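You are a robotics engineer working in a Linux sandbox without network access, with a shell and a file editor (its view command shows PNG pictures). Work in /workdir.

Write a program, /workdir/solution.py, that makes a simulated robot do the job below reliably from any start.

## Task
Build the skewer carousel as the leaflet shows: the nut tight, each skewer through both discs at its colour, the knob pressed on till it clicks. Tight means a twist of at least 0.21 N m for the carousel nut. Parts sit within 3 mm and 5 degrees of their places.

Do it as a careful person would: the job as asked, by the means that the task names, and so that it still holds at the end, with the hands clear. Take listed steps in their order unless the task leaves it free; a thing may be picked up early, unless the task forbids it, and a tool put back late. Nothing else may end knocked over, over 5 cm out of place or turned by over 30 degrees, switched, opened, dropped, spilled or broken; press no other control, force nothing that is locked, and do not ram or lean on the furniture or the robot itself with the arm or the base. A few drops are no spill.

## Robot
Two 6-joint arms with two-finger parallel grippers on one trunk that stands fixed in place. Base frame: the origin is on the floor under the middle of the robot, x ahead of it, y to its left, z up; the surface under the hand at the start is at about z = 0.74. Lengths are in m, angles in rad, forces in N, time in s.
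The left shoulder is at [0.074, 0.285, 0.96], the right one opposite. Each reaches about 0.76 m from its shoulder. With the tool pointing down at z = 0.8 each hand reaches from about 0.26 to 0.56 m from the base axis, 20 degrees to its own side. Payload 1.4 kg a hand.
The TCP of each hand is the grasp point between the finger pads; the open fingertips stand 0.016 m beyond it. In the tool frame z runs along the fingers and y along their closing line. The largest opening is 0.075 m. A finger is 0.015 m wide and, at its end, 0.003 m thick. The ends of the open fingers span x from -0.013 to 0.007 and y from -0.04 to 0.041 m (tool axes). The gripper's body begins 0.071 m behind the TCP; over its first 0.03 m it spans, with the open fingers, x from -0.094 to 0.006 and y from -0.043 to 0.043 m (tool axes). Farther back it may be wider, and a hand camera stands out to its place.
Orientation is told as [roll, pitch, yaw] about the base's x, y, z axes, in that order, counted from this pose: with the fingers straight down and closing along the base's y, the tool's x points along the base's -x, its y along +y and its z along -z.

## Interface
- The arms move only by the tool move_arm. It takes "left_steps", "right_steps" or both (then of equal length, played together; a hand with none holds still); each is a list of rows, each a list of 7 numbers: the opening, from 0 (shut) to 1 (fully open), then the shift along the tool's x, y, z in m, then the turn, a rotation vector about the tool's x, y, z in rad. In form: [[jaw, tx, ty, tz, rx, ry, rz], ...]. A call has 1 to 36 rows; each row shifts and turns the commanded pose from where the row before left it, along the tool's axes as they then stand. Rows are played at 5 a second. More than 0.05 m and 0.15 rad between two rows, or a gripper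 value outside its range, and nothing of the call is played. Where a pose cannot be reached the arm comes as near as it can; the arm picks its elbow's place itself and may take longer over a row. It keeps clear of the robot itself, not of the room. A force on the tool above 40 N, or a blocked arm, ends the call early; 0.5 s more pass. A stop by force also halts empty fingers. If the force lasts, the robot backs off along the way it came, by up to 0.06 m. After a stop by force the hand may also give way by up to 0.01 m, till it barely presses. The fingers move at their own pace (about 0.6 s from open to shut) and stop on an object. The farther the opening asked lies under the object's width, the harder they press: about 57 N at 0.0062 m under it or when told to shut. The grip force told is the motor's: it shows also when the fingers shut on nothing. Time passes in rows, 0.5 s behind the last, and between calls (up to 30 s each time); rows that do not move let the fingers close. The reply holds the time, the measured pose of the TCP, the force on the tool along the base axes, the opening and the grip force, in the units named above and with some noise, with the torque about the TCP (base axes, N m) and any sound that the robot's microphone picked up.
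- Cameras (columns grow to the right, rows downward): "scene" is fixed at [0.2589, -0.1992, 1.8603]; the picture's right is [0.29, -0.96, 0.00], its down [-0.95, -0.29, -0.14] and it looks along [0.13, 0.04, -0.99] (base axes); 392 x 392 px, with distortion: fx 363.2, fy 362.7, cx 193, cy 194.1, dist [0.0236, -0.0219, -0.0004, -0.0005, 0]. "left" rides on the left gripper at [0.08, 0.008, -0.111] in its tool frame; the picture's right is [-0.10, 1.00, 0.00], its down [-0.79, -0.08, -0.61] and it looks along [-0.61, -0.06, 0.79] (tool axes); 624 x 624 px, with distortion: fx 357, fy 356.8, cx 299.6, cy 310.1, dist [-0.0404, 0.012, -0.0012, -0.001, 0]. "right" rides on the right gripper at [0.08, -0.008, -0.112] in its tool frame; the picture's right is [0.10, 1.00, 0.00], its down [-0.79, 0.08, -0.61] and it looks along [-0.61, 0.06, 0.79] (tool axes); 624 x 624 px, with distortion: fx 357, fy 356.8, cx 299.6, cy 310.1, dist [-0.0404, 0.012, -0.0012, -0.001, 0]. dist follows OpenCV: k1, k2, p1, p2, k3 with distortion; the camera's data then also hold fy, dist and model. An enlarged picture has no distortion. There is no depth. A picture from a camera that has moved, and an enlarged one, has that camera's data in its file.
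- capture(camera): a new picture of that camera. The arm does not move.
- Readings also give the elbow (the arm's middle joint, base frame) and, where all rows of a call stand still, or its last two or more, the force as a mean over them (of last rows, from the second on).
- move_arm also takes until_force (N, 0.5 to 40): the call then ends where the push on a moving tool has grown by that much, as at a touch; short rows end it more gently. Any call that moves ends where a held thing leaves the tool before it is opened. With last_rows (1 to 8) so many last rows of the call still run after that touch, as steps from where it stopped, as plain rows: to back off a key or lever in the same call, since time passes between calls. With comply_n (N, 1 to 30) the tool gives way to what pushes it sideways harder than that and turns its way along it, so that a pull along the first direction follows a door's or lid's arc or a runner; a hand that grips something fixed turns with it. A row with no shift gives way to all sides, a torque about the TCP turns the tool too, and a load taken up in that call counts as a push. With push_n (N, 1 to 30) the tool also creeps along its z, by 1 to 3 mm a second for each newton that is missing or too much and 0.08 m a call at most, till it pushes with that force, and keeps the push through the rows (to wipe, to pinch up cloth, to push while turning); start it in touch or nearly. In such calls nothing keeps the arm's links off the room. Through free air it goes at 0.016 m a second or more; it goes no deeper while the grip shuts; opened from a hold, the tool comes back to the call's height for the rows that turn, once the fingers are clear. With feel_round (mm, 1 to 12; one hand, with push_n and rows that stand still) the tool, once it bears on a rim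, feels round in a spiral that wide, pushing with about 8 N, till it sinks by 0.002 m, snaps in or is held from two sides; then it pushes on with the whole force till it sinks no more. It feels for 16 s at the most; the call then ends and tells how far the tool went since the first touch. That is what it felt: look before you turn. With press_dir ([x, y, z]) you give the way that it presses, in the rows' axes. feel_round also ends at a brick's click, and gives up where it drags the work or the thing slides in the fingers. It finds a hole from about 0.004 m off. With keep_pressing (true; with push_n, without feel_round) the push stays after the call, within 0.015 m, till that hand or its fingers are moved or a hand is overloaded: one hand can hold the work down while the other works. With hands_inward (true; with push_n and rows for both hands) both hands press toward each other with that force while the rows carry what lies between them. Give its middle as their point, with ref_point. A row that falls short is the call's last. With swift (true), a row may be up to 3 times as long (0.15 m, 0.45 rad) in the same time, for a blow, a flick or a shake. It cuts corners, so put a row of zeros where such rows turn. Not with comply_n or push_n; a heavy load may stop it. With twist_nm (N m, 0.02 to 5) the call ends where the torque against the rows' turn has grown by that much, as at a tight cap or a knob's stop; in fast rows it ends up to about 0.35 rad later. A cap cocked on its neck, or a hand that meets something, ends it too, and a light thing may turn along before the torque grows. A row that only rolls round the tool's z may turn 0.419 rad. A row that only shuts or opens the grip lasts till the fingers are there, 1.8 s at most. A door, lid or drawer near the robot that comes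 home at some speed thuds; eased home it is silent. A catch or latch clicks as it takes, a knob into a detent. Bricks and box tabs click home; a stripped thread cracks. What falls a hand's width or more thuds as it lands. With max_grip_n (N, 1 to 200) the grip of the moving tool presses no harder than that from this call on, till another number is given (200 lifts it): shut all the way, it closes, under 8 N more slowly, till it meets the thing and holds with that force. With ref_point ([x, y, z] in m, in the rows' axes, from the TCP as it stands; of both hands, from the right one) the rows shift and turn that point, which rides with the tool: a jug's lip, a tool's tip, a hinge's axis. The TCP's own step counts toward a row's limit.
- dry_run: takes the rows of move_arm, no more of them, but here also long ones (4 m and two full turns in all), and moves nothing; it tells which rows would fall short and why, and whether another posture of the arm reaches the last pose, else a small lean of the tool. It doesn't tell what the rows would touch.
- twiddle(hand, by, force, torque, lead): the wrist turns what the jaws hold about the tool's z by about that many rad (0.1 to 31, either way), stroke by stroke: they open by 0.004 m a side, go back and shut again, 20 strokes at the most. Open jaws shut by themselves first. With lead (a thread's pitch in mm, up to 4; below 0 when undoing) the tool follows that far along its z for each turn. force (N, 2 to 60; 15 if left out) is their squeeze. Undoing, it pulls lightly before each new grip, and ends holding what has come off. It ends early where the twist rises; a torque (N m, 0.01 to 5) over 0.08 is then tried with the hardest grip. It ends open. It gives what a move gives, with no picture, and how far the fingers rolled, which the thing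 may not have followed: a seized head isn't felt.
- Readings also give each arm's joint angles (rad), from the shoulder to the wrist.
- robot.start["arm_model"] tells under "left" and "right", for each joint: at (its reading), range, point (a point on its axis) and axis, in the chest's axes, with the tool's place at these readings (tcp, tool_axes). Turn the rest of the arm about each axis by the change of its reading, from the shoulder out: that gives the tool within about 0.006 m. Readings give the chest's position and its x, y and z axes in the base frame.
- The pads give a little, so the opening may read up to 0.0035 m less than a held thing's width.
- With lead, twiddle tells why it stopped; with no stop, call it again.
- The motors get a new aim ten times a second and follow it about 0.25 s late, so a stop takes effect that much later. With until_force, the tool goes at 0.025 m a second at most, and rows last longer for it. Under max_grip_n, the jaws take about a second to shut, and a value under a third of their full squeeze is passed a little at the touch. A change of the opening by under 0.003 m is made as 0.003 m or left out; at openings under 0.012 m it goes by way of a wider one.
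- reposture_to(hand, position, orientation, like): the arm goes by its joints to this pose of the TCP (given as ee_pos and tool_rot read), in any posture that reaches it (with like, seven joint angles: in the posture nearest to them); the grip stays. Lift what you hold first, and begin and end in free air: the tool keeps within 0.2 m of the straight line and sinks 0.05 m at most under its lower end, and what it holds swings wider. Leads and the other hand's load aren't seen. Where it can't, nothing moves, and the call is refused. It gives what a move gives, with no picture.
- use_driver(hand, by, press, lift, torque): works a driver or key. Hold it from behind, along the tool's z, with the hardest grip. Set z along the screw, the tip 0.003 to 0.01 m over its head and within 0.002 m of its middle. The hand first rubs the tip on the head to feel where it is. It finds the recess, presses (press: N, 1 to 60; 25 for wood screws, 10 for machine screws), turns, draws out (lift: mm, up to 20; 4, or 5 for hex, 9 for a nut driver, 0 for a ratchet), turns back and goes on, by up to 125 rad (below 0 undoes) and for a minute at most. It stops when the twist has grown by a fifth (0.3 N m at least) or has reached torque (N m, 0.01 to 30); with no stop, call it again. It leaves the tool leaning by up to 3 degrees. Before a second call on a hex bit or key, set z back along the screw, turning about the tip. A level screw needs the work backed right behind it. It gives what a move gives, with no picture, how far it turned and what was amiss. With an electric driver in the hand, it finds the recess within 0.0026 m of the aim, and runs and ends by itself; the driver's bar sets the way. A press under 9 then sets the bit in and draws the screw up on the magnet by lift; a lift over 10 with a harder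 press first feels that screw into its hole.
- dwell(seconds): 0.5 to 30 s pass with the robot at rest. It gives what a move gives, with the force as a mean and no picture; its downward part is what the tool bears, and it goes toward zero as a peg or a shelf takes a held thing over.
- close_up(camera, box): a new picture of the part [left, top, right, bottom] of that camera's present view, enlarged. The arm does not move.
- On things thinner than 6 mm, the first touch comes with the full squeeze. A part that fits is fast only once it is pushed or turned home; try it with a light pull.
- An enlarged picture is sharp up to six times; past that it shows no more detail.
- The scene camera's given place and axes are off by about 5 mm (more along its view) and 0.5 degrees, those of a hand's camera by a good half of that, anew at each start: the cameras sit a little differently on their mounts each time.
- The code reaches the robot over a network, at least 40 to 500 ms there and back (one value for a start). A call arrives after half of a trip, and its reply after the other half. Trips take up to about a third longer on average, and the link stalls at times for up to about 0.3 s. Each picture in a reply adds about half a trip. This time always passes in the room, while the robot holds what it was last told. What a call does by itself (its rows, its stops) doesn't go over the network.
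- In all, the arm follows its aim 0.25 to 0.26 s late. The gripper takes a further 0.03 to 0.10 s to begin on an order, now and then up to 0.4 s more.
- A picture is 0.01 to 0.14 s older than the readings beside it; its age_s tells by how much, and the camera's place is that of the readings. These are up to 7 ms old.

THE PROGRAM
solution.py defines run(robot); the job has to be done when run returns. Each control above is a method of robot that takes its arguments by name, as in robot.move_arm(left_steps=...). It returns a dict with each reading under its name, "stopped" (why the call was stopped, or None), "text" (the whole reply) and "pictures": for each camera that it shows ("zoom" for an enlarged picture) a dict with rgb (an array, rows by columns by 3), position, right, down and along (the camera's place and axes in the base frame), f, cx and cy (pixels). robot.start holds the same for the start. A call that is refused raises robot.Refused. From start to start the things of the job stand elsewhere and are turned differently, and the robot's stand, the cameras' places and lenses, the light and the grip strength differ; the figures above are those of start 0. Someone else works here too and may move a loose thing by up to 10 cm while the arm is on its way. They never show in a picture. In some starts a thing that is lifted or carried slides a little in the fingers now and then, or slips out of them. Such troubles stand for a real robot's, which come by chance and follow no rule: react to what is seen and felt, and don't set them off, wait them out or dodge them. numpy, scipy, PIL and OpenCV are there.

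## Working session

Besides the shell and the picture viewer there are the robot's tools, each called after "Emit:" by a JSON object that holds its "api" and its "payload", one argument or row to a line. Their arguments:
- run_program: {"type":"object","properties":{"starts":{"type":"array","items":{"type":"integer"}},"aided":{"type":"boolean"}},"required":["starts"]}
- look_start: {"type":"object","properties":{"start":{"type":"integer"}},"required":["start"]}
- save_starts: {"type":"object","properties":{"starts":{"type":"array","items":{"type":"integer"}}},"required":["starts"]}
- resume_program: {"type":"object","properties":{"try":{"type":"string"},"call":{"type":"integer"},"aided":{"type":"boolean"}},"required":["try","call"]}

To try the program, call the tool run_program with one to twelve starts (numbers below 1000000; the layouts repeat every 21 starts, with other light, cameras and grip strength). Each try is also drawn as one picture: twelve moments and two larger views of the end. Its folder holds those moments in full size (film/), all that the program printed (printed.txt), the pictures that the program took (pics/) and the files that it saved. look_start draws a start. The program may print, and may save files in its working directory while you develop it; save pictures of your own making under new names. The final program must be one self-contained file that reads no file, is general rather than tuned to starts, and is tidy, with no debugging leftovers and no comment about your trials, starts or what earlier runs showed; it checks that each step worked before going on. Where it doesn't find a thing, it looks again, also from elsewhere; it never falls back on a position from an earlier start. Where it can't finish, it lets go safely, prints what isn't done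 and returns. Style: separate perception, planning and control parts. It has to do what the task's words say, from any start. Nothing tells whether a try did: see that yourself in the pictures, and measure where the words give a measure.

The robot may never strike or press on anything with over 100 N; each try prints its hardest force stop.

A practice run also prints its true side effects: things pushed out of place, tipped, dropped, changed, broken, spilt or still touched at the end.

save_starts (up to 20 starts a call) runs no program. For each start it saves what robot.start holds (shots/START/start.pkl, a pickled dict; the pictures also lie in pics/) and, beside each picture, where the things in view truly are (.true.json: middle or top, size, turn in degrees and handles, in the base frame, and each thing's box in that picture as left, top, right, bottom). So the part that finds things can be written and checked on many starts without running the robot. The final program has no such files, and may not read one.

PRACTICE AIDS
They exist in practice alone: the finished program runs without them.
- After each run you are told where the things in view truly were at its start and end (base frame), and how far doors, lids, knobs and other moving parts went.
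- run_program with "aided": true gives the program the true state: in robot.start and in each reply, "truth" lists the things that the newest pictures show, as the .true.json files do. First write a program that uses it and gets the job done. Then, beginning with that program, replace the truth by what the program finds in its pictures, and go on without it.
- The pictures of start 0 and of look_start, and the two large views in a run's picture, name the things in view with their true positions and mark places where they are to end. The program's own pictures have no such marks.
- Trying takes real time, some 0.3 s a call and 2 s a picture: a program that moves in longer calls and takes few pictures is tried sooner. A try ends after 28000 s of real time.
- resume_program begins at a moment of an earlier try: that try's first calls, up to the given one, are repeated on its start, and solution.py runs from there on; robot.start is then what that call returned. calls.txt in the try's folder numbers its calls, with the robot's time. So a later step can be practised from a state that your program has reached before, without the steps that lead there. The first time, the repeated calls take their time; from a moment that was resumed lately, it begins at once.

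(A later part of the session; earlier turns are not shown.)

```bash
cd /workdir; cat src/g_eyes.py src/i_hand.py
```

```text
# ======================================================================================
# Perception: looking at things with the hands' cameras
# ======================================================================================

class Eyes:
    """Takes pictures and keeps the map up to date from them."""

    CLEAR, SEEN, CONFIRMED = 0.55, 0.42, 0.35

    def __init__(self, robot, world):
        self.robot, self.world = robot, world

    def picture(self, hand, points=None, slack=0.0):
        """An enlarged picture of these points (base frame), or of the camera's whole view."""
        view = hand.calibration.view
        low, high = np.zeros(2), view.size
        if points is not None:
            X = apply(inverse(hand.camera), points)
            pixels = view.project(np.vstack([X + aside for aside in ring(slack, 0, 4)]))
            low, high = np.clip([pixels.min(0), pixels.max(0)], 0, view.size)
            width = np.clip((high - low).max() + 16, view.size[0] / 6, view.size.min())
            low = np.clip((low + high - width) / 2, 0, view.size - width)
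            high = low + width
        reply = self.robot.close_up(camera=hand.side, box=[int(v) for v in (*low, *high)])
        picture = Picture(reply['pictures']['zoom'])
        picture.truth = reply.get('truth', [])  # DEBUG
        picture.side, picture.sense, picture.opening = hand.side, hand.sense, hand.reading('finger_gap')
        picture.q = hand.linkage.joints(picture.camera @ inverse(hand.calibration.mount))
        picture.load = [] if hand.load is None else [(hand.load.shape, hand.hold)]
        picture.partner = hand.partner.solids()
        return picture

    def glance(self, hand):
        """A picture of the camera's whole view, with the hand and its load masked."""
        picture = self.picture(hand)
        covers = [block.corners for block in hand_blocks(picture.opening)]
        covers += [] if hand.load is None else [apply(hand.hold, hand.load.points)]
        for corners in covers:
            pixels = picture.project(apply(inverse(hand.calibration.lens), corners)).clip(-3000, 3000)
            cv2.fillConvexPoly(picture.clear, cv2.convexHull(np.int32(pixels)), 0)
        picture.clear = cv2.erode(picture.clear, np.ones((17, 17)), borderType=cv2.BORDER_CONSTANT, borderValue=0)
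        return picture

    def camera(self, picture):
        return self.world.calibrations[picture.side].camera(picture.q, picture.sense)[0]

    def screens(self, picture, shape, T, skip=None):
        """What may stand between the camera and a shape at pose T (camera frame)."""
        tool, back = inverse(self.world.calibrations[picture.side].lens), inverse(self.camera(picture))
        found = [(block, tool) for block in hand_blocks(picture.opening)]
        found += [(load, tool @ hold) for load, hold in picture.load if load is not shape]
        sight = apply(T, UP * shape.height / 2)
        for body, P in self.world.bodies(skip) + picture.partner:
            if isinstance(body, Block):
                found += [(body, back @ P)] * bool(apply(P, body.corners)[:, 2].max() > BOARD + 0.01)
                continue
            middle = apply(back @ P, body.middle)
            nearest = sight * np.clip(middle @ sight / (sight @ sight), 0, 1)
            if norm(middle - nearest) < sum(math.hypot(s.radius, s.height / 2) for s in (shape, body.shape)):
                found.append((body.shape, back @ P))
        return found

    def fits(self, pictures, shape, poses, slack, information, skip=None, tries=3):
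        """Fits of a shape near these poses (base frame), best first. With much slack, also nearer, farther and tilted."""
        guesses = inverse(self.camera(pictures[0])) @ np.array(poses)
        if slack > 30 * MM:
            guesses = np.array([pose(p=farther * T[:3, 3]) @ T @ pose(turn(tilt)) for T in guesses
                                for farther in (0, -0.05, 0.05, -0.1, 0.1) for tilt in (0 * UP, *ring(5 * DEG, 0, 4))])
            tries += 6
        return search_shape(pictures, shape, guesses, slack, information,
                            self.screens(pictures[0], shape, guesses[0], skip), tries)

    def share(self, picture, material, X):
        """How much of these points (camera frame) has the material's hue."""
        sample = self.world.calibrations[picture.side].view.tones(1.0).reshape(-1, 3)[::7]
        return materials(picture.tones_at(X), sample)[material].mean()

    def check_fingers(self, hand):
        """Finds where the camera sits from the hand's own fingers."""
        shape = finger_shape(hand.reading('finger_gap'))
        picture = self.picture(hand, apply(hand.pose, np.vstack(shape.lines)))
        fit = search_shape([picture], shape, [inverse(hand.calibration.lens)], 8 * MM, spread(4 * MM, 0.4 * DEG))[0]
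        if fit.score > self.SEEN:
            self.world.learn_seat(hand.side, fit)
            self.world.solve()

    def note(self, thing, picture, fit):
        thing.sightings.append(Sighting(picture, fit, thing.shape))
        self.world.solve()

    def pictures_of(self, hand, part, T, slack, detail):
        pictures = [self.picture(hand, apply(T, part.points), slack)]
        return pictures + ([self.picture(hand, apply(T, detail), slack / 2)] if len(detail) else [])

    def look(self, hand, thing, slack=6 * MM, detail=()):
        """Looks at a thing, and closer at the points of detail; tells whether it is where the map has it.
        The farther off it seems, the clearer it has to be."""
        part = thing.part
        pictures = self.pictures_of(hand, part, thing.T, slack, detail)
        fit = self.fits(pictures, thing.shape, [thing.T], slack, spread(10 * MM, 3 * DEG, 5 * DEG), thing, 2)[0]
        miss = norm(apply(self.camera(pictures[0]) @ fit.T, part.middle) - apply(thing.T, part.middle))
        debug(self, pictures, thing.shape, fit, 'look ' + part.name, difference(thing.T, self.camera(pictures[0]) @ fit.T))  # DEBUG
        there = fit.score > np.interp(miss, [6 * MM, 15 * MM], [self.CONFIRMED, self.CLEAR])
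        if part in SKEWERS:
            there &= part is max(SKEWERS, key=lambda kind: self.share(pictures[0], kind.material, apply(fit.T, part.flesh)))
        if there:
            self.note(thing, pictures[0], fit)
        return there

    def look_at_load(self, hand):
        """Finds how the held part sits in the fingers; tells whether it was seen."""
        part, lens = hand.load, hand.calibration.lens

        def swivels(T, degrees):
            return [inverse(lens) @ pose(rot_y(a * DEG), PAD) @ pose(p=-PAD) @ lens @ T for a in degrees]

        guess = inverse(lens) @ hand.hold
        pictures = self.pictures_of(hand, part, hand.pose @ hand.hold, 5 * MM, part.detail)
        screens = self.screens(pictures[0], part.shape, guess)
        at_pads = carry(inverse(hand.hold) @ pose(p=PAD))
        firm = at_pads.T @ np.diag(np.array([1.2 * MM, 0.6 * MM, 1.2 * MM, DEG, 2 * DEG, DEG]) ** -2) @ at_pads
        fit = fit_shape(pictures, part.shape, guess, firm, screens, (20, 12, 6, 3))
        slid = search_shape(pictures, part.shape, swivels(guess, (0, 4, -4, 9, -9, 16, -16, 25, -25)), 10 * MM,
                            firm / 5, screens, 4)[0]
        fit = slid if slid.score > fit.score + 0.06 else fit
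        if part.point is not None:
            starts = swivels(fit.T, np.arange(-7, 7.1, 0.5))
            scores = [fit_shape(pictures[1:], part.point, T, spread(0.6 * MM, 0.3 * DEG), screens, (8, 4)).score
                      for T in starts]
            if max(scores) > 0.3:
                fit = fit_shape(pictures, part.shape, starts[np.argmax(scores)], firm, screens, (6, 3))
            print('   tip %.2f at %.1f' % (max(scores), np.argmax(scores) / 2 - 7))  # DEBUG
        debug(self, pictures, part.shape, fit, ('slid ' if fit is slid else 'load ') + part.name, difference(hand.hold, lens @ fit.T))  # DEBUG
        if fit.score > self.CONFIRMED:
            hand.hold = lens @ fit.T
        return fit.score > self.CONFIRMED

    def look_at_rider(self, hand, foot, part, place, rise):
        """The pose on the foot of a part that should be at a place or up to rise above it; None if unseen."""
        T, shape = self.world.as_seen(foot) @ place, part.shown
        points = part.points[part.points[:, 2] > shape.height - 0.065]
        picture = self.picture(hand, np.vstack([apply(P, points) for P in (T, shift(z=rise) @ T)]), 3 * MM)
        T = inverse(self.camera(picture)) @ T
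        screens = [s for s in self.screens(picture, shape, T @ shift(z=rise / 2)) if s[0] is not part.shape]
        information = spread([0.7 * MM, 0.7 * MM, 3 * MM], DEG, 3 * DEG)
        fit = max((fit_shape([picture], shape, T @ shift(z=z), information, screens, (16, 10, 6, 3))
                   for z in np.arange(0, rise + MM, 2.5 * MM)), key=lambda f: f.merit)
        debug(self, [picture], shape, fit, 'rider ' + part.name, difference(T, fit.T))  # DEBUG
        return place @ inverse(T) @ fit.T if fit.score > self.CONFIRMED else None

    def recognise(self, picture, thing, poses, slack):
        """Fits of a thing's round edges near any of these poses, best first and no two alike."""
        tilt = 4 * DEG if len(poses) == 1 else 12 * DEG
        found = []
        for fit in self.fits([picture], thing.shape.plain(), poses, slack, spread(10 * MM, tilt), thing,
                             min(24, 1 + len(poses))):
            if all(gap(fit.T, other.T) > 4 * MM or fit.T[:3, 2] @ other.T[:3, 2] < 0.99 for other in found):
                found.append(fit)
        return found

    def turned(self, thing, views):
        """Fits of the thing's whole shape, given (picture, fit of its round edges) for some views."""
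        shape, marks = thing.shape, thing.shape.marks()
        views = [(picture, fit.T, self.screens(picture, shape, fit.T, thing)) for picture, fit in views]

        def match(yaw):
            return sum(fit_shape([picture], marks, T @ pose(rot_z(yaw)), spread(0.3 * MM, 0.3 * DEG, 1.5 * DEG),
                                 screens, (5,)).score for picture, T, screens in views)

        def redness(yaw):
            rings = ring(HOLE_CIRCLE + 7 * MM, 4.4 * MM + (BLACK_DISC.seat if thing.part is FOOT else 0), 4)
            return sum(self.share(picture, 'red', apply(T @ pose(rot_z(yaw)), rings)) for picture, T, _ in views)

        yaw = max(np.arange(-45, 45, 3) * DEG, key=match) if thing.part.square else 0.0
        if any(part is BLACK_DISC for part, _ in thing.bodies()):
            yaw = max((yaw, wrap(yaw + QUARTER / 2, QUARTER)), key=redness)
        return [fit_shape([picture], shape, T @ pose(rot_z(yaw)), spread(10 * MM, 3 * DEG), screens, (6, 4, 3))
                for picture, T, screens in views]

    def believable(self, thing, views):
        """Whether the fits show a thing of the right hue that rests on something and is not yet in the map."""
        part = thing.part
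        poses = [self.camera(picture) @ fit.T for picture, fit in views]
        lowest = np.mean([apply(T, part.points)[:, 2].min() for T in poses])
        hue = 1.0 if part.material in ('black', 'steel') else np.mean(
            [self.share(picture, part.material, apply(fit.T, part.flesh)) for picture, fit in views])
        print('   believe low %.0f hue %.2f apart %.1f %.1f' % ((lowest - TABLE) / MM, hue, gap(*poses) / MM, math.acos(min(1, poses[0][:3, 2] @ poses[1][:3, 2])) / DEG))  # DEBUG
        return (min(fit.score for _, fit in views) > self.SEEN and hue > 0.4 and -0.015 < lowest - TABLE < 0.035
                and self.world.distance(apply(poses[0], part.core), fixtures=False) > 2 * MM)


# ======================================================================================
# Control: one hand
# ======================================================================================

class Trouble(Exception):
    """A step did not go as planned."""


class Hand:
    """Moves one arm to true poses, allowing for what its readings miss.

    command: the joint angles that the robot aims at. sure: whether these are known; a stop shifts them.
    """

    PLAY = 0.0025

    def __init__(self, robot, side, world):
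        self.robot, self.side = robot, side
        self.calibration, self.planner = world.calibrations[side], Planner(world, side)
        self.linkage = self.calibration.linkage
        self.reply, self.sense = robot.start, np.zeros(6)
        self.command, self.sure = self.read_joints, True
        self.opening = min(self.reading('finger_gap'), FULL_OPENING)
        self.load = self.hold = self.partner = None
        self.heard = ''

    def reading(self, name):
        return self.reply[self.side + '_' + name]

    @property
    def read_joints(self):
        return self.linkage.joints(read_pose(self.reply, self.side))

    @property
    def joints(self):
        q = self.read_joints
        return q + self.calibration.correction(q, self.sense)

    @property
    def pose(self):
        return self.linkage.tool(self.joints)

    @property
    def camera(self):
        return self.pose @ self.calibration.lens

    def solids(self):
        load = [] if self.load is None else [(self.load, self.pose @ self.hold)]
        return arm_solids(self.linkage, self.joints, self.reading('finger_gap')) + load

    def grips(self, part):
        return -3.5 * MM < self.reading('finger_gap') - 2 * part.band[0] < 1.5 * MM

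    def send(self, commands, **options):
        """Plays commanded joint angles as rows; tells why the robot stopped, if it did."""
        jaw = float(np.clip(self.opening / FULL_OPENING, 0, 1))
        dense, last = [], self.command
        for q in commands:
            d = difference(*self.linkage.tool(np.array([last, q])))
            dense += list(np.linspace(last, q, 2 + int(max(norm(d[:3]) / 0.045, norm(d[3:]) / 0.14)))[1:])
            last = q
        for first in range(0, len(dense), 36):
            path = np.array([self.command] + dense[first:first + 36])
            poses, before = self.linkage.tool(path), self.read_joints
            rows = [[jaw, *difference(a, b).tolist()] for a, b in zip(poses, poses[1:])]
            self.reply = self.robot.move_arm(**{self.side + '_steps': rows}, **options)
            self.heard += str(self.reply.get('heard') or '')
            stopped = self.reply['stopped'] or ('out of reach' if 'hand out of reach' in self.reply['text'] else None)
            passed = [] if stopped else list(path[1:-1] + before - path[0])
            for step in np.diff([before] + passed + [self.read_joints], axis=0):
                self.sense = np.clip(self.sense + step / self.PLAY, -1, 1)
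            self.command = self.read_joints if stopped else path[-1]
            if stopped:
                self.sure = False
                return stopped
        return None

    def reassure(self):
        """Tells the robot anew what to aim at, so that a long move ends where it should."""
        T = self.linkage.tool(self.command)
        angles = Rotation.from_matrix(T[:3, :3] @ FINGERS_DOWN).as_euler('xyz')
        try:
            self.reply = self.robot.reposture_to(hand=self.side, position=T[:3, 3].tolist(), orientation=angles.tolist(),
                                                 like=self.reading('joint angles'))
            self.sure = not self.reply['stopped']
        except self.robot.Refused:
            print('REPOSTURE REFUSED', sys.exc_info()[1])  # DEBUG
            self.sure = False

    def commands(self, path, keep=True):
        """What to command for a path of true joint angles. With keep, the present lead over the arm stays."""
        lead, sense, last, commands = self.command - self.read_joints, self.sense, self.joints, []
        for k, q in enumerate(path):
            sense, last = np.clip(sense + (q - last) / self.PLAY, -1, 1), q
            share = 1 if keep else 1 - (k + 1) / len(path)
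            commands.append(q - self.calibration.correction(q, sense) + share * lead)
        return commands

    def follow(self, path, keep=True, **options):
        return self.send(self.commands(path, keep), **options)

    def slide(self, goal, step=0.012, **options):
        """Moves the tool along a straight line; tells why the robot stopped, if it did."""
        start = self.pose
        d = difference(start, goal)
        count = 1 + int(max(norm(d[:3]) / step, norm(d[3:]) / 0.08))
        path = self.linkage.joints(np.array([blend(start, goal, (k + 1) / count) for k in range(count)]))
        if self.linkage.margin(path).min() < -0.03:
            raise Trouble('out of reach')
        return self.follow(path, **options)

    def glide(self, goal, **options):
        """A slide through free air."""
        stopped = self.slide(goal, **options)
        if stopped:
            raise Trouble(stopped)

    def sink(self, goal, force, step=4 * MM):
        """Slides to the goal or until something holds out against that force; tells how far it stays short.
        The joints' own friction can stop it too, so it goes on as long as that gets it on."""
        way = unit(apply(goal, PAD) - apply(self.pose, PAD))

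        def short():
            return (apply(goal, PAD) - apply(self.pose, PAD)) @ way

        for k in range(7):
            before = short()
            stopped = self.slide(goal, step, until_force=force + 2 * min(k, 2))
            trace(self, 'sink', goal)  # DEBUG
            if stopped and 'as was asked' not in stopped:
                raise Trouble(stopped)
            if -way @ self.reading('ft_force') > force + 2:
                self.relax()
                break
            if short() < 1.5 * MM or (k and before - short() < 1.2 * MM):
                break
        return short()

    def rest(self):
        if gap(self.pose, self.planner.rest()) > 0.03:
            self.travel(self.planner.rest(), alone=False)

    def travel(self, goal, alone=True):
        """Goes to a pose by a free route; with alone, the other hand first gets out of the way."""
        if alone:
            self.partner.rest()
        if not self.sure:
            self.reassure()
        q = self.linkage.joints(goal)
        load = None if self.load is None else apply(self.hold, self.load.points)
        opening = max(self.opening, self.reading('finger_gap'))
        planner = self.planner.beside(self.partner.solids())
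        way = planner.route(self.joints, q, opening, load) if self.linkage.margin(q) > 0 else None
        if way is None:
            raise Trouble('no free route')
        path = []
        for a, b in zip(way, way[1:]):
            share = np.linspace(0, 1, 1 + len(self.planner.leg(a, b, 0.035 if load is None else 0.025)))[1:, None]
            path += list(a + (b - a) * (share + share ** 2 * (3 - 2 * share)) / 2)
        stopped = self.follow(path, keep=False)
        trace(self, 'travel', goal)  # DEBUG
        if stopped or gap(self.pose, goal) > 0.02:
            self.command, self.sure = self.read_joints, False
            raise Trouble(stopped or 'the arm fell short')

    def settle(self, goal, point=PAD, within=0.8 * MM, tries=4):
        """Corrects the pose until a point of the tool frame is where the goal has it."""
        for k in range(tries):
            now = self.pose
            if norm(apply(now, point) - apply(goal, point)) < within and norm(difference(now, goal)[3:]) < 0.01:
                return
            self.glide(blend(now, goal, 0.7 if k else 1.0))

    def set_jaws(self, opening, **options):
        self.opening = opening
        self.send([self.command] * 2, **options)

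    def relax(self):
        """Lets the command go to where the arm is, so that nothing is pushed."""
        self.send([self.read_joints])

    def let_go(self, opening):
        self.relax()
        self.set_jaws(opening)
        self.load = None
```

```bash
cd /workdir; cat src/h_plan.py
```

```text
# ======================================================================================
# Planning: room for the hand, viewpoints, grasps and routes
# ======================================================================================

HOVER = 60 * MM
RETREAT = shift(z=-45 * MM)


def jaw_room(part):
    """The opening with which the fingers pass a part."""
    return 2 * part.band[0] + 14 * MM


def grasps(part):
    """Tool poses, in the part's frame, that have its axis across the pads; and what each shallow one costs."""
    _, bottom, top = part.band
    poses, costs = [], []
    for lean in np.arange(-60 if part.flat else -175, 61 if part.flat else 181, 5) * DEG:
        sine, cosine = math.sin(lean), math.cos(lean)
        drop = 5 * MM * abs(cosine) + max(4.5 * MM * sine, -9 * MM * sine)
        for rise in (0, 2.5 * MM, 5 * MM):
            depth = min(top - bottom - 2.2 * MM - drop, 12 * MM) - rise
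            if depth > 0.5 * MM:
                T = tool_pose((top - depth if cosine > -0.01 else bottom + depth) * UP, 0, lean) @ pose(p=-PAD)
                poses += [pose(rot_z(yaw * DEG)) @ T for yaw in range(0, 360, 10)]
                costs += [rise / (3 * MM)] * 36
    return np.array(poses), np.array(costs)


def raised(poses, lifts):
    """Each pose at each of these heights above itself, along a new axis."""
    return np.array([shift(z=lift) for lift in lifts]) @ np.asarray(poses)[..., None, :, :]


def backed(poses, lifts):
    """The same, but square to the closing line, so that the open fingers stay beside what is between them."""
    closing = np.asarray(poses)[..., :3, 1]
    run = raised(poses, np.zeros(len(lifts)))
    run[..., :3, 3] += unit(UP - closing * closing[..., 2:])[..., None, :] * np.array(lifts)[:, None]
    return run


def hand_points(poses, opening):
    """Points that fill the hand at these poses, and the room that each of them needs."""
    centres, radii = hand_balls(opening)
    need = radii + np.interp(-centres[:, 2], [-0.01, 0.02, 0.07], [1 * MM, 3 * MM, 6 * MM])
    return centres @ np.swapaxes(poses[..., :3, :3], -1, -2) + poses[..., None, :3, 3], need


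def cheapest(bounds, exact, batch=40):
    """Index and cost of the cheapest choice, or None; exact(indices) is asked only where the bounds leave hope."""
    order = np.argsort(bounds)[:np.isfinite(bounds).sum()]
    choice, least = None, np.inf
    for first in range(0, len(order), batch):
        indices = order[first:first + batch]
        if bounds[indices[0]] > least - 0.5:
            break
        costs = exact(indices)
        if costs.min() < least:
            choice, least = indices[costs.argmin()], costs.min()
    return choice, least


class Gate:
    """A height at which a part has to find a hole or the stud, and the step in which to feel for the way."""

    OFFSETS = np.array([(0, 0), (0, 0), (1, 0), (-1, 0), (0, 1), (0, -1), (1, 1), (-1, 1), (-1, -1), (1, -1),
                        (2, 0), (-2, 0)])

    def __init__(self, height, step):
        self.height, self.step = height, step

    def correction(self, hold, offset):
        """The error of the hold that one of the offsets stands for. A long part swings about the pads."""
        closing, pad = hold[1, :3], apply(inverse(hold), PAD)
        aside = self.step * offset @ [np.cross(closing, UP), closing]
        return pose(p=aside) if norm(pad) < 0.07 else pose(turn_onto(-pad, aside - pad), pad) @ pose(p=-pad)


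class Destination:
    """Where a part is to go: down the z axis of a place on the foot.

    home: how low it goes there. deep: how low the hand has to bring it at the least. lean: how the fingers
    had best lean there. seen: the place as the carrying hand last saw it; None until the part is brought
    over it, and again once it has been looked for there.
    """

    def __init__(self, part, foot, place=np.eye(4)):
        self.part, self.foot, self.place, self.seen = part, foot, place, None
        if part in SKEWERS:
            self.gates = [Gate(UPPER_HOLES, 2 * MM), Gate(LOWER_HOLES, 3 * MM)]
            self.deep, self.lean = part.seat + 6 * MM, 30 * DEG
        elif part.square:
            self.gates = [Gate(STUD_TOP, 2.5 * MM)]
            self.deep = max(part.seat, 0.141 - part.shape.height)
            self.lean = (50 if part.seat < LOWER_HOLES else 38) * DEG
        else:
            self.gates = [Gate(STUD_TOP, 1.2 * MM)]
            self.deep, self.lean = max(part.seat, THREAD_TOP), 25 * DEG
        self.entry, self.home = self.gates[0].height, THREAD_TOP if part is NUT else part.seat
        self.hover = self.entry + 22 * MM
        self.detail = apply(place, ring(0.02, self.entry, 4)) if part in SKEWERS else FOOT.detail

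    def tool(self, hold, height, yaw=0.0):
        """The tool pose that has the held part at this height over the place."""
        return self.seen @ upright(height * UP, yaw) @ inverse(hold)

    def height(self, T):
        """How high over the place a part at this pose is."""
        return difference(self.seen, T)[2]

    def runs(self, tools):
        """The tool poses that put the part in, for each grasp and each turn of the part."""
        goals = self.foot.T @ self.place @ self.part.turns
        run = raised(goals @ tools[:, None], (self.deep, self.entry + 4 * MM, self.hover))
        return np.concatenate([run, run[..., :1, :, :] @ RETREAT], -3)

    def costs(self, runs):
        tool = runs[..., 0, :, :]
        return np.abs(np.arctan2(-tool[..., 2, 0], -tool[..., 2, 2]) - self.lean) / (12 * DEG)


def skewer_place(hole, lower_yaw):
    """The line through one of the eight upper holes and its mate in a lower disc that is turned a little."""
    upper = rot_z(hole * QUARTER / 2) @ [HOLE_CIRCLE, 0, UPPER_HOLES]
    lower = rot_z(hole * QUARTER / 2 + lower_yaw) @ [HOLE_CIRCLE, 0, LOWER_HOLES]
    return pose(turn_onto(UP, upper - lower), upper) @ shift(z=-UPPER_HOLES)


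def handy_spot(world, foot, bases):
    """Where to slide the foot so that both arms can work on it; None if it is as well where it stands."""
    here = foot.T[:3, 3]
    steps = np.array([(x, y, 0) for x in np.arange(-0.26, 0.08, 0.01) for y in np.arange(-0.16, 0.16, 0.01)])
    corners = np.vstack([apply(T, body.corners) for body, T in world.fixtures] + [here - [0.05, 0, 0]])
    steps = steps[here[0] + steps[:, 0] >= max(0.35, corners[:, 0].min() + 0.05)]

    def cost(spots):
        far = norm(spots[..., None, :2] - bases[:, :2], axis=-1)
        return np.maximum(far - 0.45, 0).sum(-1) + 0.1 * norm(spots - here, axis=-1)

    def passable(indices):
        ways = np.linspace(0, 1, 9)[:, None] * steps[indices, None]
        room = world.distance(here + ways[:, :, None] + ring(FOOT.shape.radius, 4 * MM, 36), skip=foot).min(-1)
        costs = 100 * cost(here + steps[indices]) + 50 * np.maximum(0.02 - room[:, 1:], 0).mean(1)
        return np.where(room.min(1) >= np.minimum(room[:, 0] - MM, 8 * MM), costs, np.inf)

    choice, least = cheapest(100 * cost(here + steps), passable)
    return upright(here + steps[choice], yaw_of(foot.T)) if least < 100 * (cost(here) - 0.025) else None


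def free_spots(world, part):
    """Upright poses, on a board or on the table between them, at which the part has room."""
    radius, found = part.shape.radius, []
    near = min([apply(T, body.corners)[:, 0].min() for body, T in world.fixtures], default=0.3) + radius
    grid = np.array([(x, y, 0) for x in np.arange(near, 0.56, 0.025) for y in np.arange(-0.45, 0.5, 0.025)])
    below = world.distance(grid[:, None] + np.vstack([ring(r, BOARD - 4 * MM, 16) for r in (0.5 * radius, radius + 0.01)]))
    for level, even in ((BOARD, below.max(1) < 0), (TABLE, below.min(1) > 0)):
        spots = grid[even] + level * UP
        found += [upright(spot) for spot in spots[world.distance(spots + 0.01 * UP, fixtures=False) > radius + 0.015]]
    return found


class Planner:
    """Plans for one arm among the things of the map. misses: tool poses at which a grasp has failed."""

    TRAVEL_ROOM = 12 * MM

    def __init__(self, world, side):
        self.world, self.calibration = world, world.calibrations[side]
        self.linkage = self.calibration.linkage
        self.outward = np.sign(self.linkage.base[1])
        self.solids, self.misses = [], []
        self.least_margin, self.least_room, self.stand_front = 0.07, 0.0, 0.173

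    def beside(self, solids):
        """This planner, minding these solids too."""
        other = copy.copy(self)
        other.solids = solids
        return other

    def lenient(self):
        """This planner without its reserves, for a plan that is already under way."""
        other = copy.copy(self)
        other.least_margin, other.least_room, other.stand_front = 0.01, -1.5 * MM, 0.16
        return other

    def from_robot(self, X):
        """Distance of points from the robot's stand, its mast and the bases of both arms."""
        stand = corner_distance(X[..., 0] - self.stand_front, X[..., 2] - 0.865)
        base = np.hypot(X[..., 0] - self.linkage.base[0], np.abs(X[..., 1]) - abs(self.linkage.base[1]))
        return np.min([stand, norm(X[..., :2], axis=-1) - 0.1, corner_distance(base - 0.065, X[..., 2] - 1.0)], 0)

    def room(self, q, opening, load=None):
        """For each set of joint angles, the room that hand, forearm and load have beyond what they need."""
        T, joints, _ = self.linkage.frames(q)
        X, need = hand_points(T, opening)
        if load is not None:
            X = np.concatenate([X, load @ np.swapaxes(T[:, :3, :3], 1, 2) + T[:, None, :3, 3]], 1)
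            need = np.r_[need, np.zeros(len(load))]
        room = (self.from_robot(X) - need).min(1)
        arm = np.array([[0, 0, 1], [0, 1, 0], [0.2, 0.8, 0], [0.4, 0.6, 0], [0.7, 0.3, 0]]) @ joints[:, 2:5]
        X, need = np.concatenate([X, arm], 1), np.r_[need, np.full(5, 0.05)]
        room = np.minimum(room, (X[..., 2] - self.world.floor - need).min(1))
        for body, P in self.world.bodies() + self.solids:
            near = (gap(T, P) < 0.42) & (room > -0.02)
            if near.any():
                room[near] = np.minimum(room[near], (body.distance(apply(inverse(P), X[near])) - need).min(1))
        return room - self.least_room

    def strain(self, runs):
        """Cost of how near each run of poses takes the joints to their ends; infinite beyond them."""
        q = self.linkage.joints(runs)
        margin = self.linkage.margin(q).min(-1)
        cost = np.maximum(0, 1 - margin / 0.35) ** 2 * 2 + 0.25 * (q[..., 0, 4:] ** 2).sum(-1)
        return np.where(margin > self.least_margin, cost, np.inf)

    def crowding(self, runs, opening):
        """Cost of how near each run of poses takes the hand to things; infinite where it would touch."""
        cost = np.zeros(len(runs))
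        for q in np.swapaxes(self.linkage.joints(runs), 0, 1):
            live = np.isfinite(cost)
            if live.any():
                room = self.room(q[live], opening)
                cost[live] += np.where(room > 0, np.maximum(0, 1 - room / (5 * MM)), np.inf) / runs.shape[1]
        return 2 * cost

    def costs(self, runs, opening):
        cost = self.strain(runs)
        live = np.isfinite(cost)
        cost[live] += self.crowding(runs[live], opening)
        return cost

    def best(self, cost, runs, opening):
        """Index of the cheapest run, and its cost; None where there is none."""
        cost = cost + self.strain(runs)
        return cheapest(cost, lambda k: cost[k] + self.crowding(runs[k], opening))

    def rest(self):
        return self.linkage.tool([self.outward * 1.35, -0.15, 1.75, 1.45, 0, 0])

    def outlooks(self, attempt):
        """Poses from which the camera sees the arm's half of the work area; others at each attempt."""
        aside = (0, -0.25, 0.2)[attempt % 3]
        return [tool_pose(self.linkage.base * [1, 1, 0] + rot_z(self.outward * (swing + aside)) @ [far, 0, high],
                          self.outward * (0.6 * swing - aside), lean * DEG)
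                for swing, far, high, lean in ((0.3, 0.25, 1.03, 5), (0.2, 0.34, 1.08, 25),
                                               (-0.5, 0.36, 1.08, 25), (-0.6, 0.3, 1.03, 5))]

    def viewpoint(self, target, bearing, opening, distance=0.21):
        """A pose from which the camera sees a point, turned by about bearing from the arm's own direction."""
        grid = np.array(list(itertools.product(bearing + np.arange(-2, 3) * 15 * DEG, np.arange(5, 40, 10) * DEG,
                                               np.array([14, 22]) * DEG, distance + np.arange(8) * 0.03)))
        poses, costs = [], []
        for yaw, lean, aside, far in grid:
            T = tool_pose((0, 0, 0), heading(target - self.linkage.base) + yaw, lean)
            T[:3, 3] = target - apply(T @ self.calibration.lens, far * np.array([0, -math.sin(aside), math.cos(aside)]))
            poses.append(T)
            costs.append(abs(yaw - bearing) / (12 * DEG) + abs(lean - 20 * DEG) / (25 * DEG) + far / 0.05)
        poses = np.array(poses)
        eyes = (poses @ self.calibration.lens)[:, :3, 3]
        sights = target + (eyes - target)[:, None] * np.linspace(0.3, 1, 25)[:, None]
        blocked = self.world.distance(sights).min(1) < 8 * MM
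        choice, cost = self.best(np.array(costs) + 4 * blocked, raised(poses, (0, -self.TRAVEL_ROOM)), opening)
        return (None if choice is None else poses[choice]), cost

    def placings(self, destination, tools, exact=True):
        """Costs of putting a part in its place, for each grasp and each turn of the part."""
        runs = destination.runs(tools)
        return destination.costs(runs) + (self.costs(runs, jaw_room(destination.part)) if exact else self.strain(runs))

    def pick(self, thing, destination=None):
        """The best grasp by which a thing can be taken and then put in its place, and its cost.
        A thing that the map has a little inside of what it rests on is taken to be higher."""
        points = apply(thing.T, thing.part.points)
        sunk = -min((points[:, 2] - TABLE).min(), self.world.distance(points, skip=thing).min())
        tools, cost = grasps(thing.part)
        runs = backed(shift(z=0 if thing.part in SKEWERS else np.clip(sunk, 0, 6 * MM)) @ thing.T @ tools,
                      (0, 0.012, 0.025, HOVER))
        cost = cost + self.strain(runs) + 8 * runs[:, 0, 2, 1] ** 2
        for T in self.misses:
            cost += 2 * (gap(runs[:, 0], T) < 0.03) * (np.abs(runs[:, 0, :3, 1] @ T[:3, 1]) > math.cos(25 * DEG))
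        tools, runs, cost = (array[np.isfinite(cost)] for array in (tools, runs, cost))

        def onward(indices, exact):
            return 0.0 if destination is None else self.placings(destination, tools[indices], exact).min(1)

        def total(indices):
            costs = cost[indices] + self.crowding(runs[indices], jaw_room(thing.part))
            live = np.isfinite(costs)
            costs[live] += onward(indices[live], True)
            return costs

        choice, least = cheapest(cost + onward(slice(None), False), total, 16)
        return (None if choice is None else tools[choice]), least

    def release_height(self, destination, hold):
        """How low the held part can be brought."""
        heights = np.r_[np.arange(destination.deep, destination.part.seat, -2 * MM), destination.part.seat]
        poses = raised(destination.tool(hold, 0), heights)
        free = np.isfinite(self.costs(np.stack([poses, poses @ RETREAT], 1), jaw_room(destination.part)))
        return heights[max(0, np.argmin(np.r_[free, False]) - 1)]

    def setting_down(self, part, hold, origin):
        """A tool pose that has the held part back where it came from, or else upright on a free spot."""
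        spots = np.array([origin] + free_spots(self.world, part))
        turns = np.array([pose(rot_z(yaw * DEG)) for yaw in range(0, 360, 15)])
        tools = (spots[:, None] @ turns).reshape(-1, 4, 4) @ inverse(hold)
        cost = 5 + 20 * np.maximum(part.shape.radius + 0.06 - self.world.distance(spots[:, :3, 3], fixtures=False), 0)
        cost = np.repeat(np.r_[0, cost[1:]], len(turns))
        choice, _ = self.best(cost, backed(tools, (0, 0.02, HOVER)), jaw_room(part))
        return None if choice is None else tools[choice]

    def hauling(self, foot, goal, opening):
        """A grasp on the foot's shaft by which it can be slid to the goal, and its cost."""
        grid = list(itertools.product(np.arange(0.09, 0.175, 0.01), range(4), np.arange(25, 61, 5) * DEG))
        tools = np.array([tool_pose(z * UP, k * QUARTER, lean) @ pose(p=-PAD * [1, 0, 0.3]) for z, k, lean in grid])
        runs = np.stack([tools, tools @ RETREAT], 1)
        cost = np.array(grid)[:, 0] / 0.02 + self.costs(goal @ runs, opening)
        choice, cost = self.best(cost, foot.T @ runs, opening)
        return (None if choice is None else tools[choice]), cost

    def sweep(self, nut):
        """The grasp from which a nut at this pose can be turned far clockwise; how far, and the cost."""
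        tools, shallow = grasps(NUT)
        tools = tools[shallow == 0]
        runs = np.concatenate([raised(nut @ tools, (0, THREAD_TOP - NUT.seat)), (nut @ tools @ RETREAT)[:, None]], 1)
        lean = np.arctan2(-tools[:, 2, 0], -tools[:, 2, 2])
        cost = (self.costs(runs, jaw_room(NUT)) + np.abs(lean - 20 * DEG) / (15 * DEG)).reshape(-1, 36)
        steps = np.arange(17)
        means = np.cumsum([np.roll(cost, k, 1).ravel() for k in steps], 0) / (steps[:, None] + 1)
        totals = (means + 100 / np.maximum(steps[:, None], 1))[4:]
        count, choice = np.unravel_index(totals.argmin(), totals.shape)
        return tools[choice], (count + 4) * 10 * DEG, totals.min()

    def pressing(self, top):
        """A tool pose, given from that of a thing's top, in which the shut fingertips bear on it; and its cost."""
        grid = np.array(list(itertools.product(np.arange(0, 360, 15), (0, 10, 20, 30)))) * DEG
        tools = np.array([tool_pose((0, 0, 0), yaw, lean) @ pose(p=-FINGERTIPS) for yaw, lean in grid])
        choice, cost = self.best(grid[:, 1] / (20 * DEG), raised(top @ tools, (7 * MM, 30 * MM)), 0.0)
        return (None if choice is None else tools[choice]), cost

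    def meeting(self, giver, part, hold, destination):
        """How to take a part over from the other arm, given its planner: that arm's pose and this one's grasp."""
        opening, back = jaw_room(part), np.array([shift(z=-d) for d in (0, 0.02, HOVER)])
        tools, cost = grasps(part)
        solids = hand_blocks(opening) + hand_blocks(2 * part.band[0]) + WRIST_AND_CAMERA
        for batch in np.array_split(np.arange(len(tools)), 20):
            X, need = hand_points(hold @ tools[batch], opening)
            room = np.min([(solid.distance(X) - need).min(1) for solid in solids], 0)
            cost[batch] += np.where(room > 0, 2 * np.maximum(0, 1 - room / (8 * MM)), np.inf)
        live = np.flatnonzero(np.isfinite(cost))
        cost[live] += self.placings(destination, tools[live], exact=False).min(1)
        order = np.argsort(cost)[:min(np.isfinite(cost).sum(), 120)]
        tools = tools[order]
        cost = cost[order] + self.placings(destination, tools).min(1)
        offers = np.array([tool_pose(p, -giver.outward * yaw * DEG, lean * DEG) @ pose(rot_z(roll * DEG))
                           for p in itertools.product((0.3, 0.38), (-0.05, 0.05), (1.02, 1.09))
                           for yaw in range(0, 101, 20) for lean in range(30, 121, 15) for roll in range(-90, 91, 30)])
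        effort = giver.strain(offers[:, None] @ back)
        offers, effort = offers[np.isfinite(effort)], effort[np.isfinite(effort)]
        runs = ((offers @ hold)[:, None] @ tools).reshape(-1, 1, 4, 4) @ back
        bounds = (effort[:, None] + cost).ravel() + self.strain(runs)

        def total(k):
            offer = offers[k[0] // len(tools)]
            arm = arm_solids(giver.linkage, giver.linkage.joints(offer), opening)
            return (bounds[k] + self.beside(arm).crowding(runs[k], opening)
                    + giver.crowding((offer @ back)[None], opening))

        choice, _ = cheapest(np.where(bounds < bounds.min(initial=np.inf) + 4, bounds, np.inf), total, 1)
        return (None, None) if choice is None else (offers[choice // len(tools)], tools[choice % len(tools)])

    def leg(self, a, b, step=0.012):
        """Joint angles from a to b, so dense that no point of the hand moves by much more than step."""
        reach = np.array([0.55, 0.55, 0.4, 0.25, 0.2, 0.12])
        return np.linspace(a, b, 2 + int(norm((b - a) * reach) / step))

    def waypoints(self, start, goal):
        """Poses above and behind both ends of a route, and near the arm's base."""
        found, base = [], self.linkage.base * [1, 1, 0]
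        for T in self.linkage.tool(np.array([start, goal])):
            out = unit((T[:3, 3] - base) * [1, 1, 0])
            found += [pose(p=up * UP - back * out) @ T for up, back in ((0.04, 0), (0.1, 0), (0.03, 0.07), (0.1, 0.1))]
            found.append(T @ shift(z=-0.06))
            lean = np.clip(tilt_of(T @ pose(FINGERS_DOWN)), 20 * DEG, 50 * DEG)
            found += [tool_pose(base + far * out + high * UP, heading(out), lean)
                      for far, high in ((0.27, 0.93), (0.3, 1.02), (0.42, 1.0), (0.33, 1.1))]
        q = self.linkage.joints(np.array(found))
        return q[self.linkage.margin(q) > self.least_margin]

    def route(self, start, goal, opening, load=None):
        """Joint angles to pass on the shortest free way from start to goal, or None."""
        nodes = np.vstack([start, goal, self.waypoints(start, goal)])
        room = np.minimum(self.room(nodes, opening, load) - 1 * MM, self.TRAVEL_ROOM)
        lengths = 0.3 * norm(nodes[:, None] - nodes, axis=2) + 0.05
        cramped = np.r_[False, False, room[2:] < min(self.TRAVEL_ROOM, room[:2].max())]
        lengths[cramped], lengths[:, cramped] = 0, 0
        free = set()
        while True:
            before = dijkstra(lengths, indices=1, return_predecessors=True)[1]
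            if before[0] < 0:
                return None
            way = [0]
            while way[-1] != 1:
                way.append(before[way[-1]])
            for a, b in zip(way, way[1:]):
                if (a, b) not in free:
                    leg = self.leg(nodes[a], nodes[b])
                    rise = np.arange(len(leg)) * 1.5 * MM
                    need = np.minimum(self.TRAVEL_ROOM, np.minimum(room[a] + rise, room[b] + rise[::-1]))
                    if (self.room(leg, opening, load) < need).any():
                        lengths[a, b] = lengths[b, a] = 0
                        break
                    free.add((a, b))
            else:
                return nodes[way]
```

```bash
cd /workdir; cat src/j_scout.py src/l_job.py
```

```text
# ======================================================================================
# Control: moving the cameras to find things
# ======================================================================================

class Scout:
    """Finds the missing things of the job and enters them in the map."""

    ROUNDS, HINTS_TRIED = 3, 4
    BEARINGS = [(-32, 32), (45, -10), (-45, 10)]

    def __init__(self, world, eyes, hands, foot):
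        self.world, self.eyes, self.hands, self.foot = world, eyes, hands, foot
        self.missing, self.glances, self.views, self.in_vain, self.rounds = [], [], None, [], 0

    def take_stock(self):
        lacking = list(KIT)
        for part in ([thing.part for thing in self.world.things] + [part for part, _ in self.foot.riders]
                     + [hand.load for hand in self.hands]):
            if part in lacking:
                lacking.remove(part)
        self.missing = [self.foot] * (self.foot not in self.world.things) + [Thing(part) for part in lacking]

    def face(self, target, bearing, hands=None, distance=0.21):
        """Brings the camera that suits best before a point, and returns its hand."""
        choices = [(*hand.planner.viewpoint(target, bearing, hand.reading('finger_gap'), distance), hand)
                   for hand in hands or [hand for hand in self.hands if hand.load is None]]
        T, _, hand = min(choices, key=lambda c: c[1] + 10 * norm(target - c[2].linkage.base))
        if T is None:
            raise Trouble('no viewpoint')
        hand.travel(T)
        return hand

    def look_around(self):
        self.glances, self.views = [], None
        for hand in sorted(self.hands, key=lambda hand: -gap(hand.pose, hand.planner.rest())):
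            for T in hand.planner.outlooks(self.rounds):
                hand.travel(T)
                self.glances.append(self.eyes.glance(hand))
        self.rounds += 1

    def look_near(self, place):
        self.glances, self.views, hands = [], None, None
        for bearing in (-30 * DEG, 0, 30 * DEG):
            hands = [self.face(np.r_[place[:2], BOARD], bearing, hands, 0.3)]
            self.glances.append(self.eyes.glance(hands[0]))

    def overviews(self):
        if self.views is None:
            self.views = [Overview(picture, self.eyes.camera(picture)) for picture in self.glances]
        return self.views

    def hints(self, thing):
        """Poses at which the thing may be, and their ranks; a foot that carries things shows by the topmost flat one."""
        top, level = thing.part, TABLE if thing.part is FOOT else BOARD - 2 * MM
        for rider, T in thing.riders:
            top, level = (rider, TABLE + T[2, 3]) if rider.flat else (top, level)
        poses, ranks = likely_places(top, self.overviews(), level)
        if thing.part is FOOT:
            poses[:, :3, :3], poses[:, 2, 3] = rot_z(yaw_of(thing.T)), TABLE
        if thing.part in self.world.traces:
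            ranks = ranks + 0.25 * (norm((poses[:, :3, 3] - self.world.traces[thing.part])[:, :2], axis=1) < 0.15)
        return poses, ranks

    def examine(self, kin, hint, bearings):
        """Looks from two sides at a place. Returns which of the kindred things is there, with its views."""
        part = kin[0].part
        slack = 0.045 if part.flat else 0.012 if part in SKEWERS else 0.018
        distance = 0.19 + 1.1 * part.shape.radius + 0.3 * part.shape.height
        poses = {thing: rest_poses(thing.part, hint) for thing in kin}
        hand = self.face(apply(hint, part.middle), bearings[0] * DEG, distance=distance)
        first = self.eyes.picture(hand, np.vstack([apply(T, part.points) for T in poses[kin[0]]]), slack)
        trials = [(thing, fit) for thing in kin for fit in self.eyes.recognise(first, thing, poses[thing], slack)[:3]]
        debug(self.eyes, [first], *max(((t.shape.plain(), f, 'first ' + t.part.name) for t, f in trials), key=lambda x: x[1].score))  # DEBUG
        trials = [(thing, fit, self.eyes.camera(first) @ fit.T) for thing, fit in trials if fit.score > Eyes.SEEN]
        if not trials:
            return None, []
        thing, _, T = max(trials, key=lambda trial: trial[1].merit)
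        self.face(apply(T, thing.part.middle), bearings[1] * DEG, [hand], distance)
        second = self.eyes.picture(hand, apply(T, thing.part.points), 0.7 * slack)
        keep('examine', part.name, hint, [first, second], self.eyes)  # DEBUG
        pairs = [(thing, fit, self.eyes.recognise(second, thing, [T], 0.7 * slack)[0]) for thing, fit, T in trials]
        thing, *fits = max(pairs, key=lambda pair: pair[1].merit * pair[2].merit)
        print('   pairs', ' | '.join('%s %d %.2f %.2f' % (t.part.name, tilt_of(self.eyes.camera(first) @ a.T) / DEG, a.score, b.score) for t, a, b in pairs))  # DEBUG
        views = list(zip((first, second), fits))
        return (thing, views) if self.eyes.believable(thing, views) else (None, [])

    def enter(self, thing, views):
        fits = self.eyes.turned(thing, views)
        thing.T = self.eyes.camera(views[0][0]) @ fits[0].T
        thing.memory = thing.T, spread(0.1, 1.0)
        self.world.things.append(thing)
        self.missing.remove(thing)
        for (picture, _), fit in zip(views, fits):
            self.eyes.note(thing, picture, fit)
            debug(self.eyes, [picture], thing.shape, fit, 'found ' + thing.part.name)  # DEBUG

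    def study(self, thing):
        """More views of a large thing, which also tell the arms' errors. They count only if the hand that found it
        sees it at the same place in the end; tells whether it did."""
        finder = next(hand for hand in self.hands if hand.side == thing.sightings[-1].side)
        bearings = (0, -32, 32) if thing.part is FOOT and finder.partner.load is None else ()
        self.views, stayed = None, False
        try:
            for hand, bearing in [(finder.partner, a) for a in bearings] + [(finder, 0)]:
                self.face(apply(thing.T, thing.part.middle), bearing * DEG, [hand], 0.3 if thing.part is FOOT else 0.22)
                detail = thing.part.detail if bearing == 0 else ()
                seen = self.eyes.look(hand, thing, 0.012 if hand is finder else 0.045, detail)
            stayed = seen
        finally:
            if not stayed:
                thing.sightings = []
                self.world.remove(thing)
                self.world.solve()
        return stayed

    def search(self, thing):
        """Tries the likeliest places that the latest glances show; one that was tried in vain ranks lower."""
        part = thing.part
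        others = [other for pair in LOOK_ALIKES if part in pair for other in pair if other is not part]
        kin = [thing] + [next((t for t in self.missing if t.part is other), Thing(other)) for other in others]
        poses, ranks = self.hints(thing)
        cores = poses[:, :3, :3] @ part.core + poses[:, :3, 3]
        for _ in range(self.HINTS_TRIED):
            free = self.world.distance(cores, fixtures=False) > min(0.6 * part.shape.radius, 10 * MM)
            if thing not in self.missing or not free.any():
                return
            spots = np.reshape([spot for other, spot in self.in_vain if other is part], (-1, 3))
            tries = (norm(cores[:, None] - spots, axis=2) < 25 * MM).sum(1)
            k = np.where(free, ranks - 0.25 * tries, -np.inf).argmax()
            self.in_vain.append((part, cores[k]))
            found, views = self.examine(kin, poses[k], self.BEARINGS[tries[k] % 3])
            if found in self.missing:
                self.in_vain.pop()
                self.enter(found, views)

    def find(self, wanted):
        """Searches for all that is missing, and again from elsewhere while one of the wanted parts is."""
        self.take_stock()
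        try:
            for round_ in range(self.ROUNDS):
                if not any(thing.part in wanted for thing in self.missing):
                    break
                near = round_ != 1 and len(wanted) == 1 and wanted[0] in self.world.traces
                things = [thing for thing in self.missing if thing.part is wanted[0] or not near]
                for k, thing in enumerate(things):
                    self.world.floor = BOARD + 5 * MM + max([t.shape.height for t in self.missing] + [0.04])
                    if k == 0:
                        self.look_near(self.world.traces[wanted[0]]) if near else self.look_around()
                    if thing in self.missing:
                        self.search(thing)
                        if thing.part.flat and thing not in self.missing and not self.study(thing):
                            self.missing.insert(0, thing)
                        if self.foot in self.missing:
                            break
        finally:
            self.world.floor = TABLE
        if not self.world.fixtures:
            racked = [thing for thing in self.world.things if thing.part in SKEWERS and tilt_of(thing.T) < 0.2]
            self.world.fixtures = find_boards(self.overviews()) + ([rack_under(racked)] if len(racked) > 1 else [])
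        self.views = None

    def need(self, part):
        """The things of this kind that stand about; searches if the map has none."""
        if not any(thing.part is part for thing in self.world.things):
            self.find([part])
        things = [thing for thing in self.world.things if thing.part is part]
        if not things:
            raise Trouble(f'no {part.name} is to be seen')
        return things


# ======================================================================================
# The job
# ======================================================================================

class Job:
    """The leaflet's steps; each is checked, and tried again where it went wrong."""

    ATTEMPTS = 7

    def __init__(self, robot):
        self.robot, self.world = robot, Map(robot.start)
        self.hands = left, right = [Hand(robot, side, self.world) for side in ('left', 'right')]
        left.partner, right.partner = right, left
        self.foot = Thing(FOOT, level=TABLE)
        self.eyes = Eyes(robot, self.world)
        self.scout = Scout(self.world, self.eyes, self.hands, self.foot)
        self.handling = Handling(self.world, self.eyes, self.hands)
        self.destination, self.lower_yaw, self.done = None, 0.0, 0

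    def steps(self):
        return ([('find the parts', self.survey)]
                + [(f'put the {part.name} on', self.install, part) for part in STACK + [NUT]]
                + [('tighten the nut', self.tighten), ('find the holes', self.find_holes)]
                + [(f'put {part.name} {k + 1} in', self.install, part) for part in SKEWERS for k in range(4)]
                + [('put the knob on', self.install, KNOB), ('press the knob till it clicks', self.press_knob)])

    def survey(self):
        self.world.floor = BOARD + STUD_TOP
        for hand in self.hands:
            hand.rest()
            self.eyes.check_fingers(hand)
        self.scout.find([FOOT] + KIT)
        self.scout.need(FOOT)

    def fetch_foot(self):
        """Makes sure that the foot is in the map, and within easy reach of both arms."""
        self.scout.need(FOOT)
        if self.handling.holder is None:
            goal = handy_spot(self.world, self.foot, np.array([hand.linkage.base for hand in self.hands]))
            if goal is not None:
                self.handling.haul(self.foot, goal)

    def place_for(self, part):
        """The shaft; or, for a skewer, the farthest free hole of its colour."""
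        if part not in SKEWERS:
            return np.eye(4)
        places = [skewer_place(hole, self.lower_yaw) for hole in range(SKEWERS.index(part), 8, 2)]
        free = [P for P in places if all(norm((P - T)[:2, 3]) > 0.02 for _, T in self.foot.riders)]
        return max(free, key=lambda P: (self.foot.T @ P)[0, 3])

    def choices(self, destination):
        """The things to choose from for a place; only the one that is stuck there, if one is."""
        things, place = self.scout.need(destination.part), self.foot.T @ destination.place
        return [thing for thing in things if norm((thing.T - place)[:2, 3]) < 0.015] or things

    def inspect(self, part, place, rise, hand=None):
        """Where a part sits on the foot, as seen by this hand or else from two other sides; None if not there."""
        for bearing in ([None] if hand else []) + [-30 * DEG, 30 * DEG]:
            if bearing is not None:
                middle = apply(self.foot.T @ place, UP * (rise + part.shape.height) / 2)
                hand = self.scout.face(middle, bearing, distance=0.24)
            self.handling.sight(hand, self.foot, 8 * MM)
            T = self.eyes.look_at_rider(hand, self.foot, part, place, min(rise, 8 * MM) if bearing is None else rise)
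            if T is not None:
                return T
        return None

    def confirm(self, destination, hand=None):
        """Looks whether the part has gone to its place, and enters in the map where it is."""
        part, home, riders = destination.part, destination.home, self.foot.riders
        self.foot.set_riders(riders + [(part, destination.place @ shift(z=home))])
        try:
            T = self.inspect(part, destination.place @ shift(z=home), destination.entry - home, hand)
        finally:
            self.foot.set_riders(riders)
        destination.seen = None
        if T is None:
            raise Trouble(f'the {part.name} is not at its place')
        height = difference(destination.place, T)[2]
        if height > home + (4 if part.square else 8) * MM:
            self.world.things.append(Thing(part, self.foot.T @ T))
            raise Trouble(f'the {part.name} sits too high')
        self.foot.set_riders(riders + [(part, destination.place @ shift(z=height if part is NUT else home))])

    def install(self, part):
        handling, hand = self.handling, None
        self.fetch_foot()
        destination = self.destination = self.destination or Destination(part, self.foot, self.place_for(part))
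        if handling.holder is not None or destination.seen is None:
            hand = handling.holder or handling.pick_up(self.choices(destination), destination)
            if not handling.aim(hand, destination):
                hand = handling.hand_over(hand, destination)
                if not handling.aim(hand, destination):
                    raise Trouble(f'the {part.name} sits badly in the fingers')
            handling.put_in(hand, destination)
        self.confirm(destination, hand)
        self.destination = None

    def measure_nut(self, hand=None):
        """Finds how high the nut sits."""
        T = self.inspect(NUT, shift(z=NUT.seat), THREAD_TOP + 8 * MM - NUT.seat, hand)
        if T is None:
            raise Trouble('the nut is not seen on the shaft')
        self.foot.set_riders(self.foot.riders[:-1] + [(NUT, shift(z=T[2, 3]))])
        return T[2, 3]

    def tighten(self):
        self.fetch_foot()
        seat = self.foot.T @ shift(z=NUT.seat)
        grasp, span, cost, hand = min(((*hand.planner.sweep(seat), hand) for hand in self.hands), key=lambda o: o[2])
        if np.isinf(cost):
            raise Trouble('no hand can turn the nut')
        print('sweep', hand.side, 'span %.0f lean %.0f cost %.1f' % (span / DEG, math.atan2(-grasp[2, 0], -grasp[2, 2]) / DEG, cost))  # DEBUG
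        hand.opening = jaw_room(NUT)
        hand.travel(seat @ pose(rot_z(-span / 2)) @ grasp @ RETREAT)
        seen = self.handling.sight(hand, self.foot, 8 * MM, FOOT.detail)
        T = self.eyes.look_at_rider(hand, self.foot, NUT, shift(z=NUT.seat), THREAD_TOP + 8 * MM - NUT.seat)
        screwing = Screwing(hand, seen, grasp, span, (self.foot.riders[-1][1] if T is None else T)[2, 3])
        hand.settle(screwing.tool(span / 2) @ shift(z=-0.025), within=1.5 * MM)
        hand.glide(screwing.tool(span / 2))
        try:
            screwing.swing_back()
            twist = screwing.run()
        finally:
            self.foot.set_riders(self.foot.riders[:-1] + [(NUT, shift(z=screwing.height))])
            self.world.loosen(self.foot, None, 2 * MM, 3 * DEG)
        self.handling.leave(hand, jaw_room(NUT))
        if self.measure_nut(hand) > NUT.seat + 2.5 * MM:
            raise Trouble('the nut binds above its seat')
        print(f'The nut is tight: {twist:.2f} N m.')

    def find_holes(self):
        """Measures how the lower disc is turned against the upper one."""
        self.scout.need(FOOT)
        T = self.inspect(SILVER_DISC, shift(z=SILVER_DISC.seat), 0.0)
        self.lower_yaw = 0.0 if T is None else yaw_of(T)

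    def press_knob(self):
        if not self.handling.clicked:
            self.fetch_foot()
            self.handling.press(self.foot, KNOB.seat + KNOB.shape.height)
        if not self.handling.clicked:
            raise Trouble('the knob does not click')

    def attempt(self, name, step, *arguments):
        """Tells whether the step could be done."""
        for k in range(self.ATTEMPTS):
            try:
                if k:
                    self.handling.recover()
                if k in (3, 5) and self.handling.holder is not None:
                    self.destination.seen = None
                    self.handling.put_down(self.handling.holder)
                step(*arguments)
                return True
            except (Trouble, self.robot.Refused) as trouble:
                print(f'Trouble at "{name}": {trouble}')
                failed(self)  # DEBUG
        return False

    def withdraw(self):
        """Sets down what is still held and takes both hands away."""
        if self.handling.holder is not None:
            self.handling.put_down(self.handling.holder)
        for hand in sorted(self.hands, key=lambda hand: -gap(hand.pose, hand.planner.rest())):
            hand.rest()

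    def run(self):
        steps = self.steps()
        while self.done < len(steps) and self.attempt(*steps[self.done]):
            self.done += 1
            progress(self, steps[self.done - 1][0])  # DEBUG
        if self.done < len(steps):
            self.attempt('come free', self.handling.come_free)
        self.attempt('withdraw', self.withdraw)
        left = [step[0] for step in steps[self.done:]]
        print('Not done: ' + '; '.join(left) if left else 'The carousel is built.')


def run(robot):
    Job(robot).run()
```

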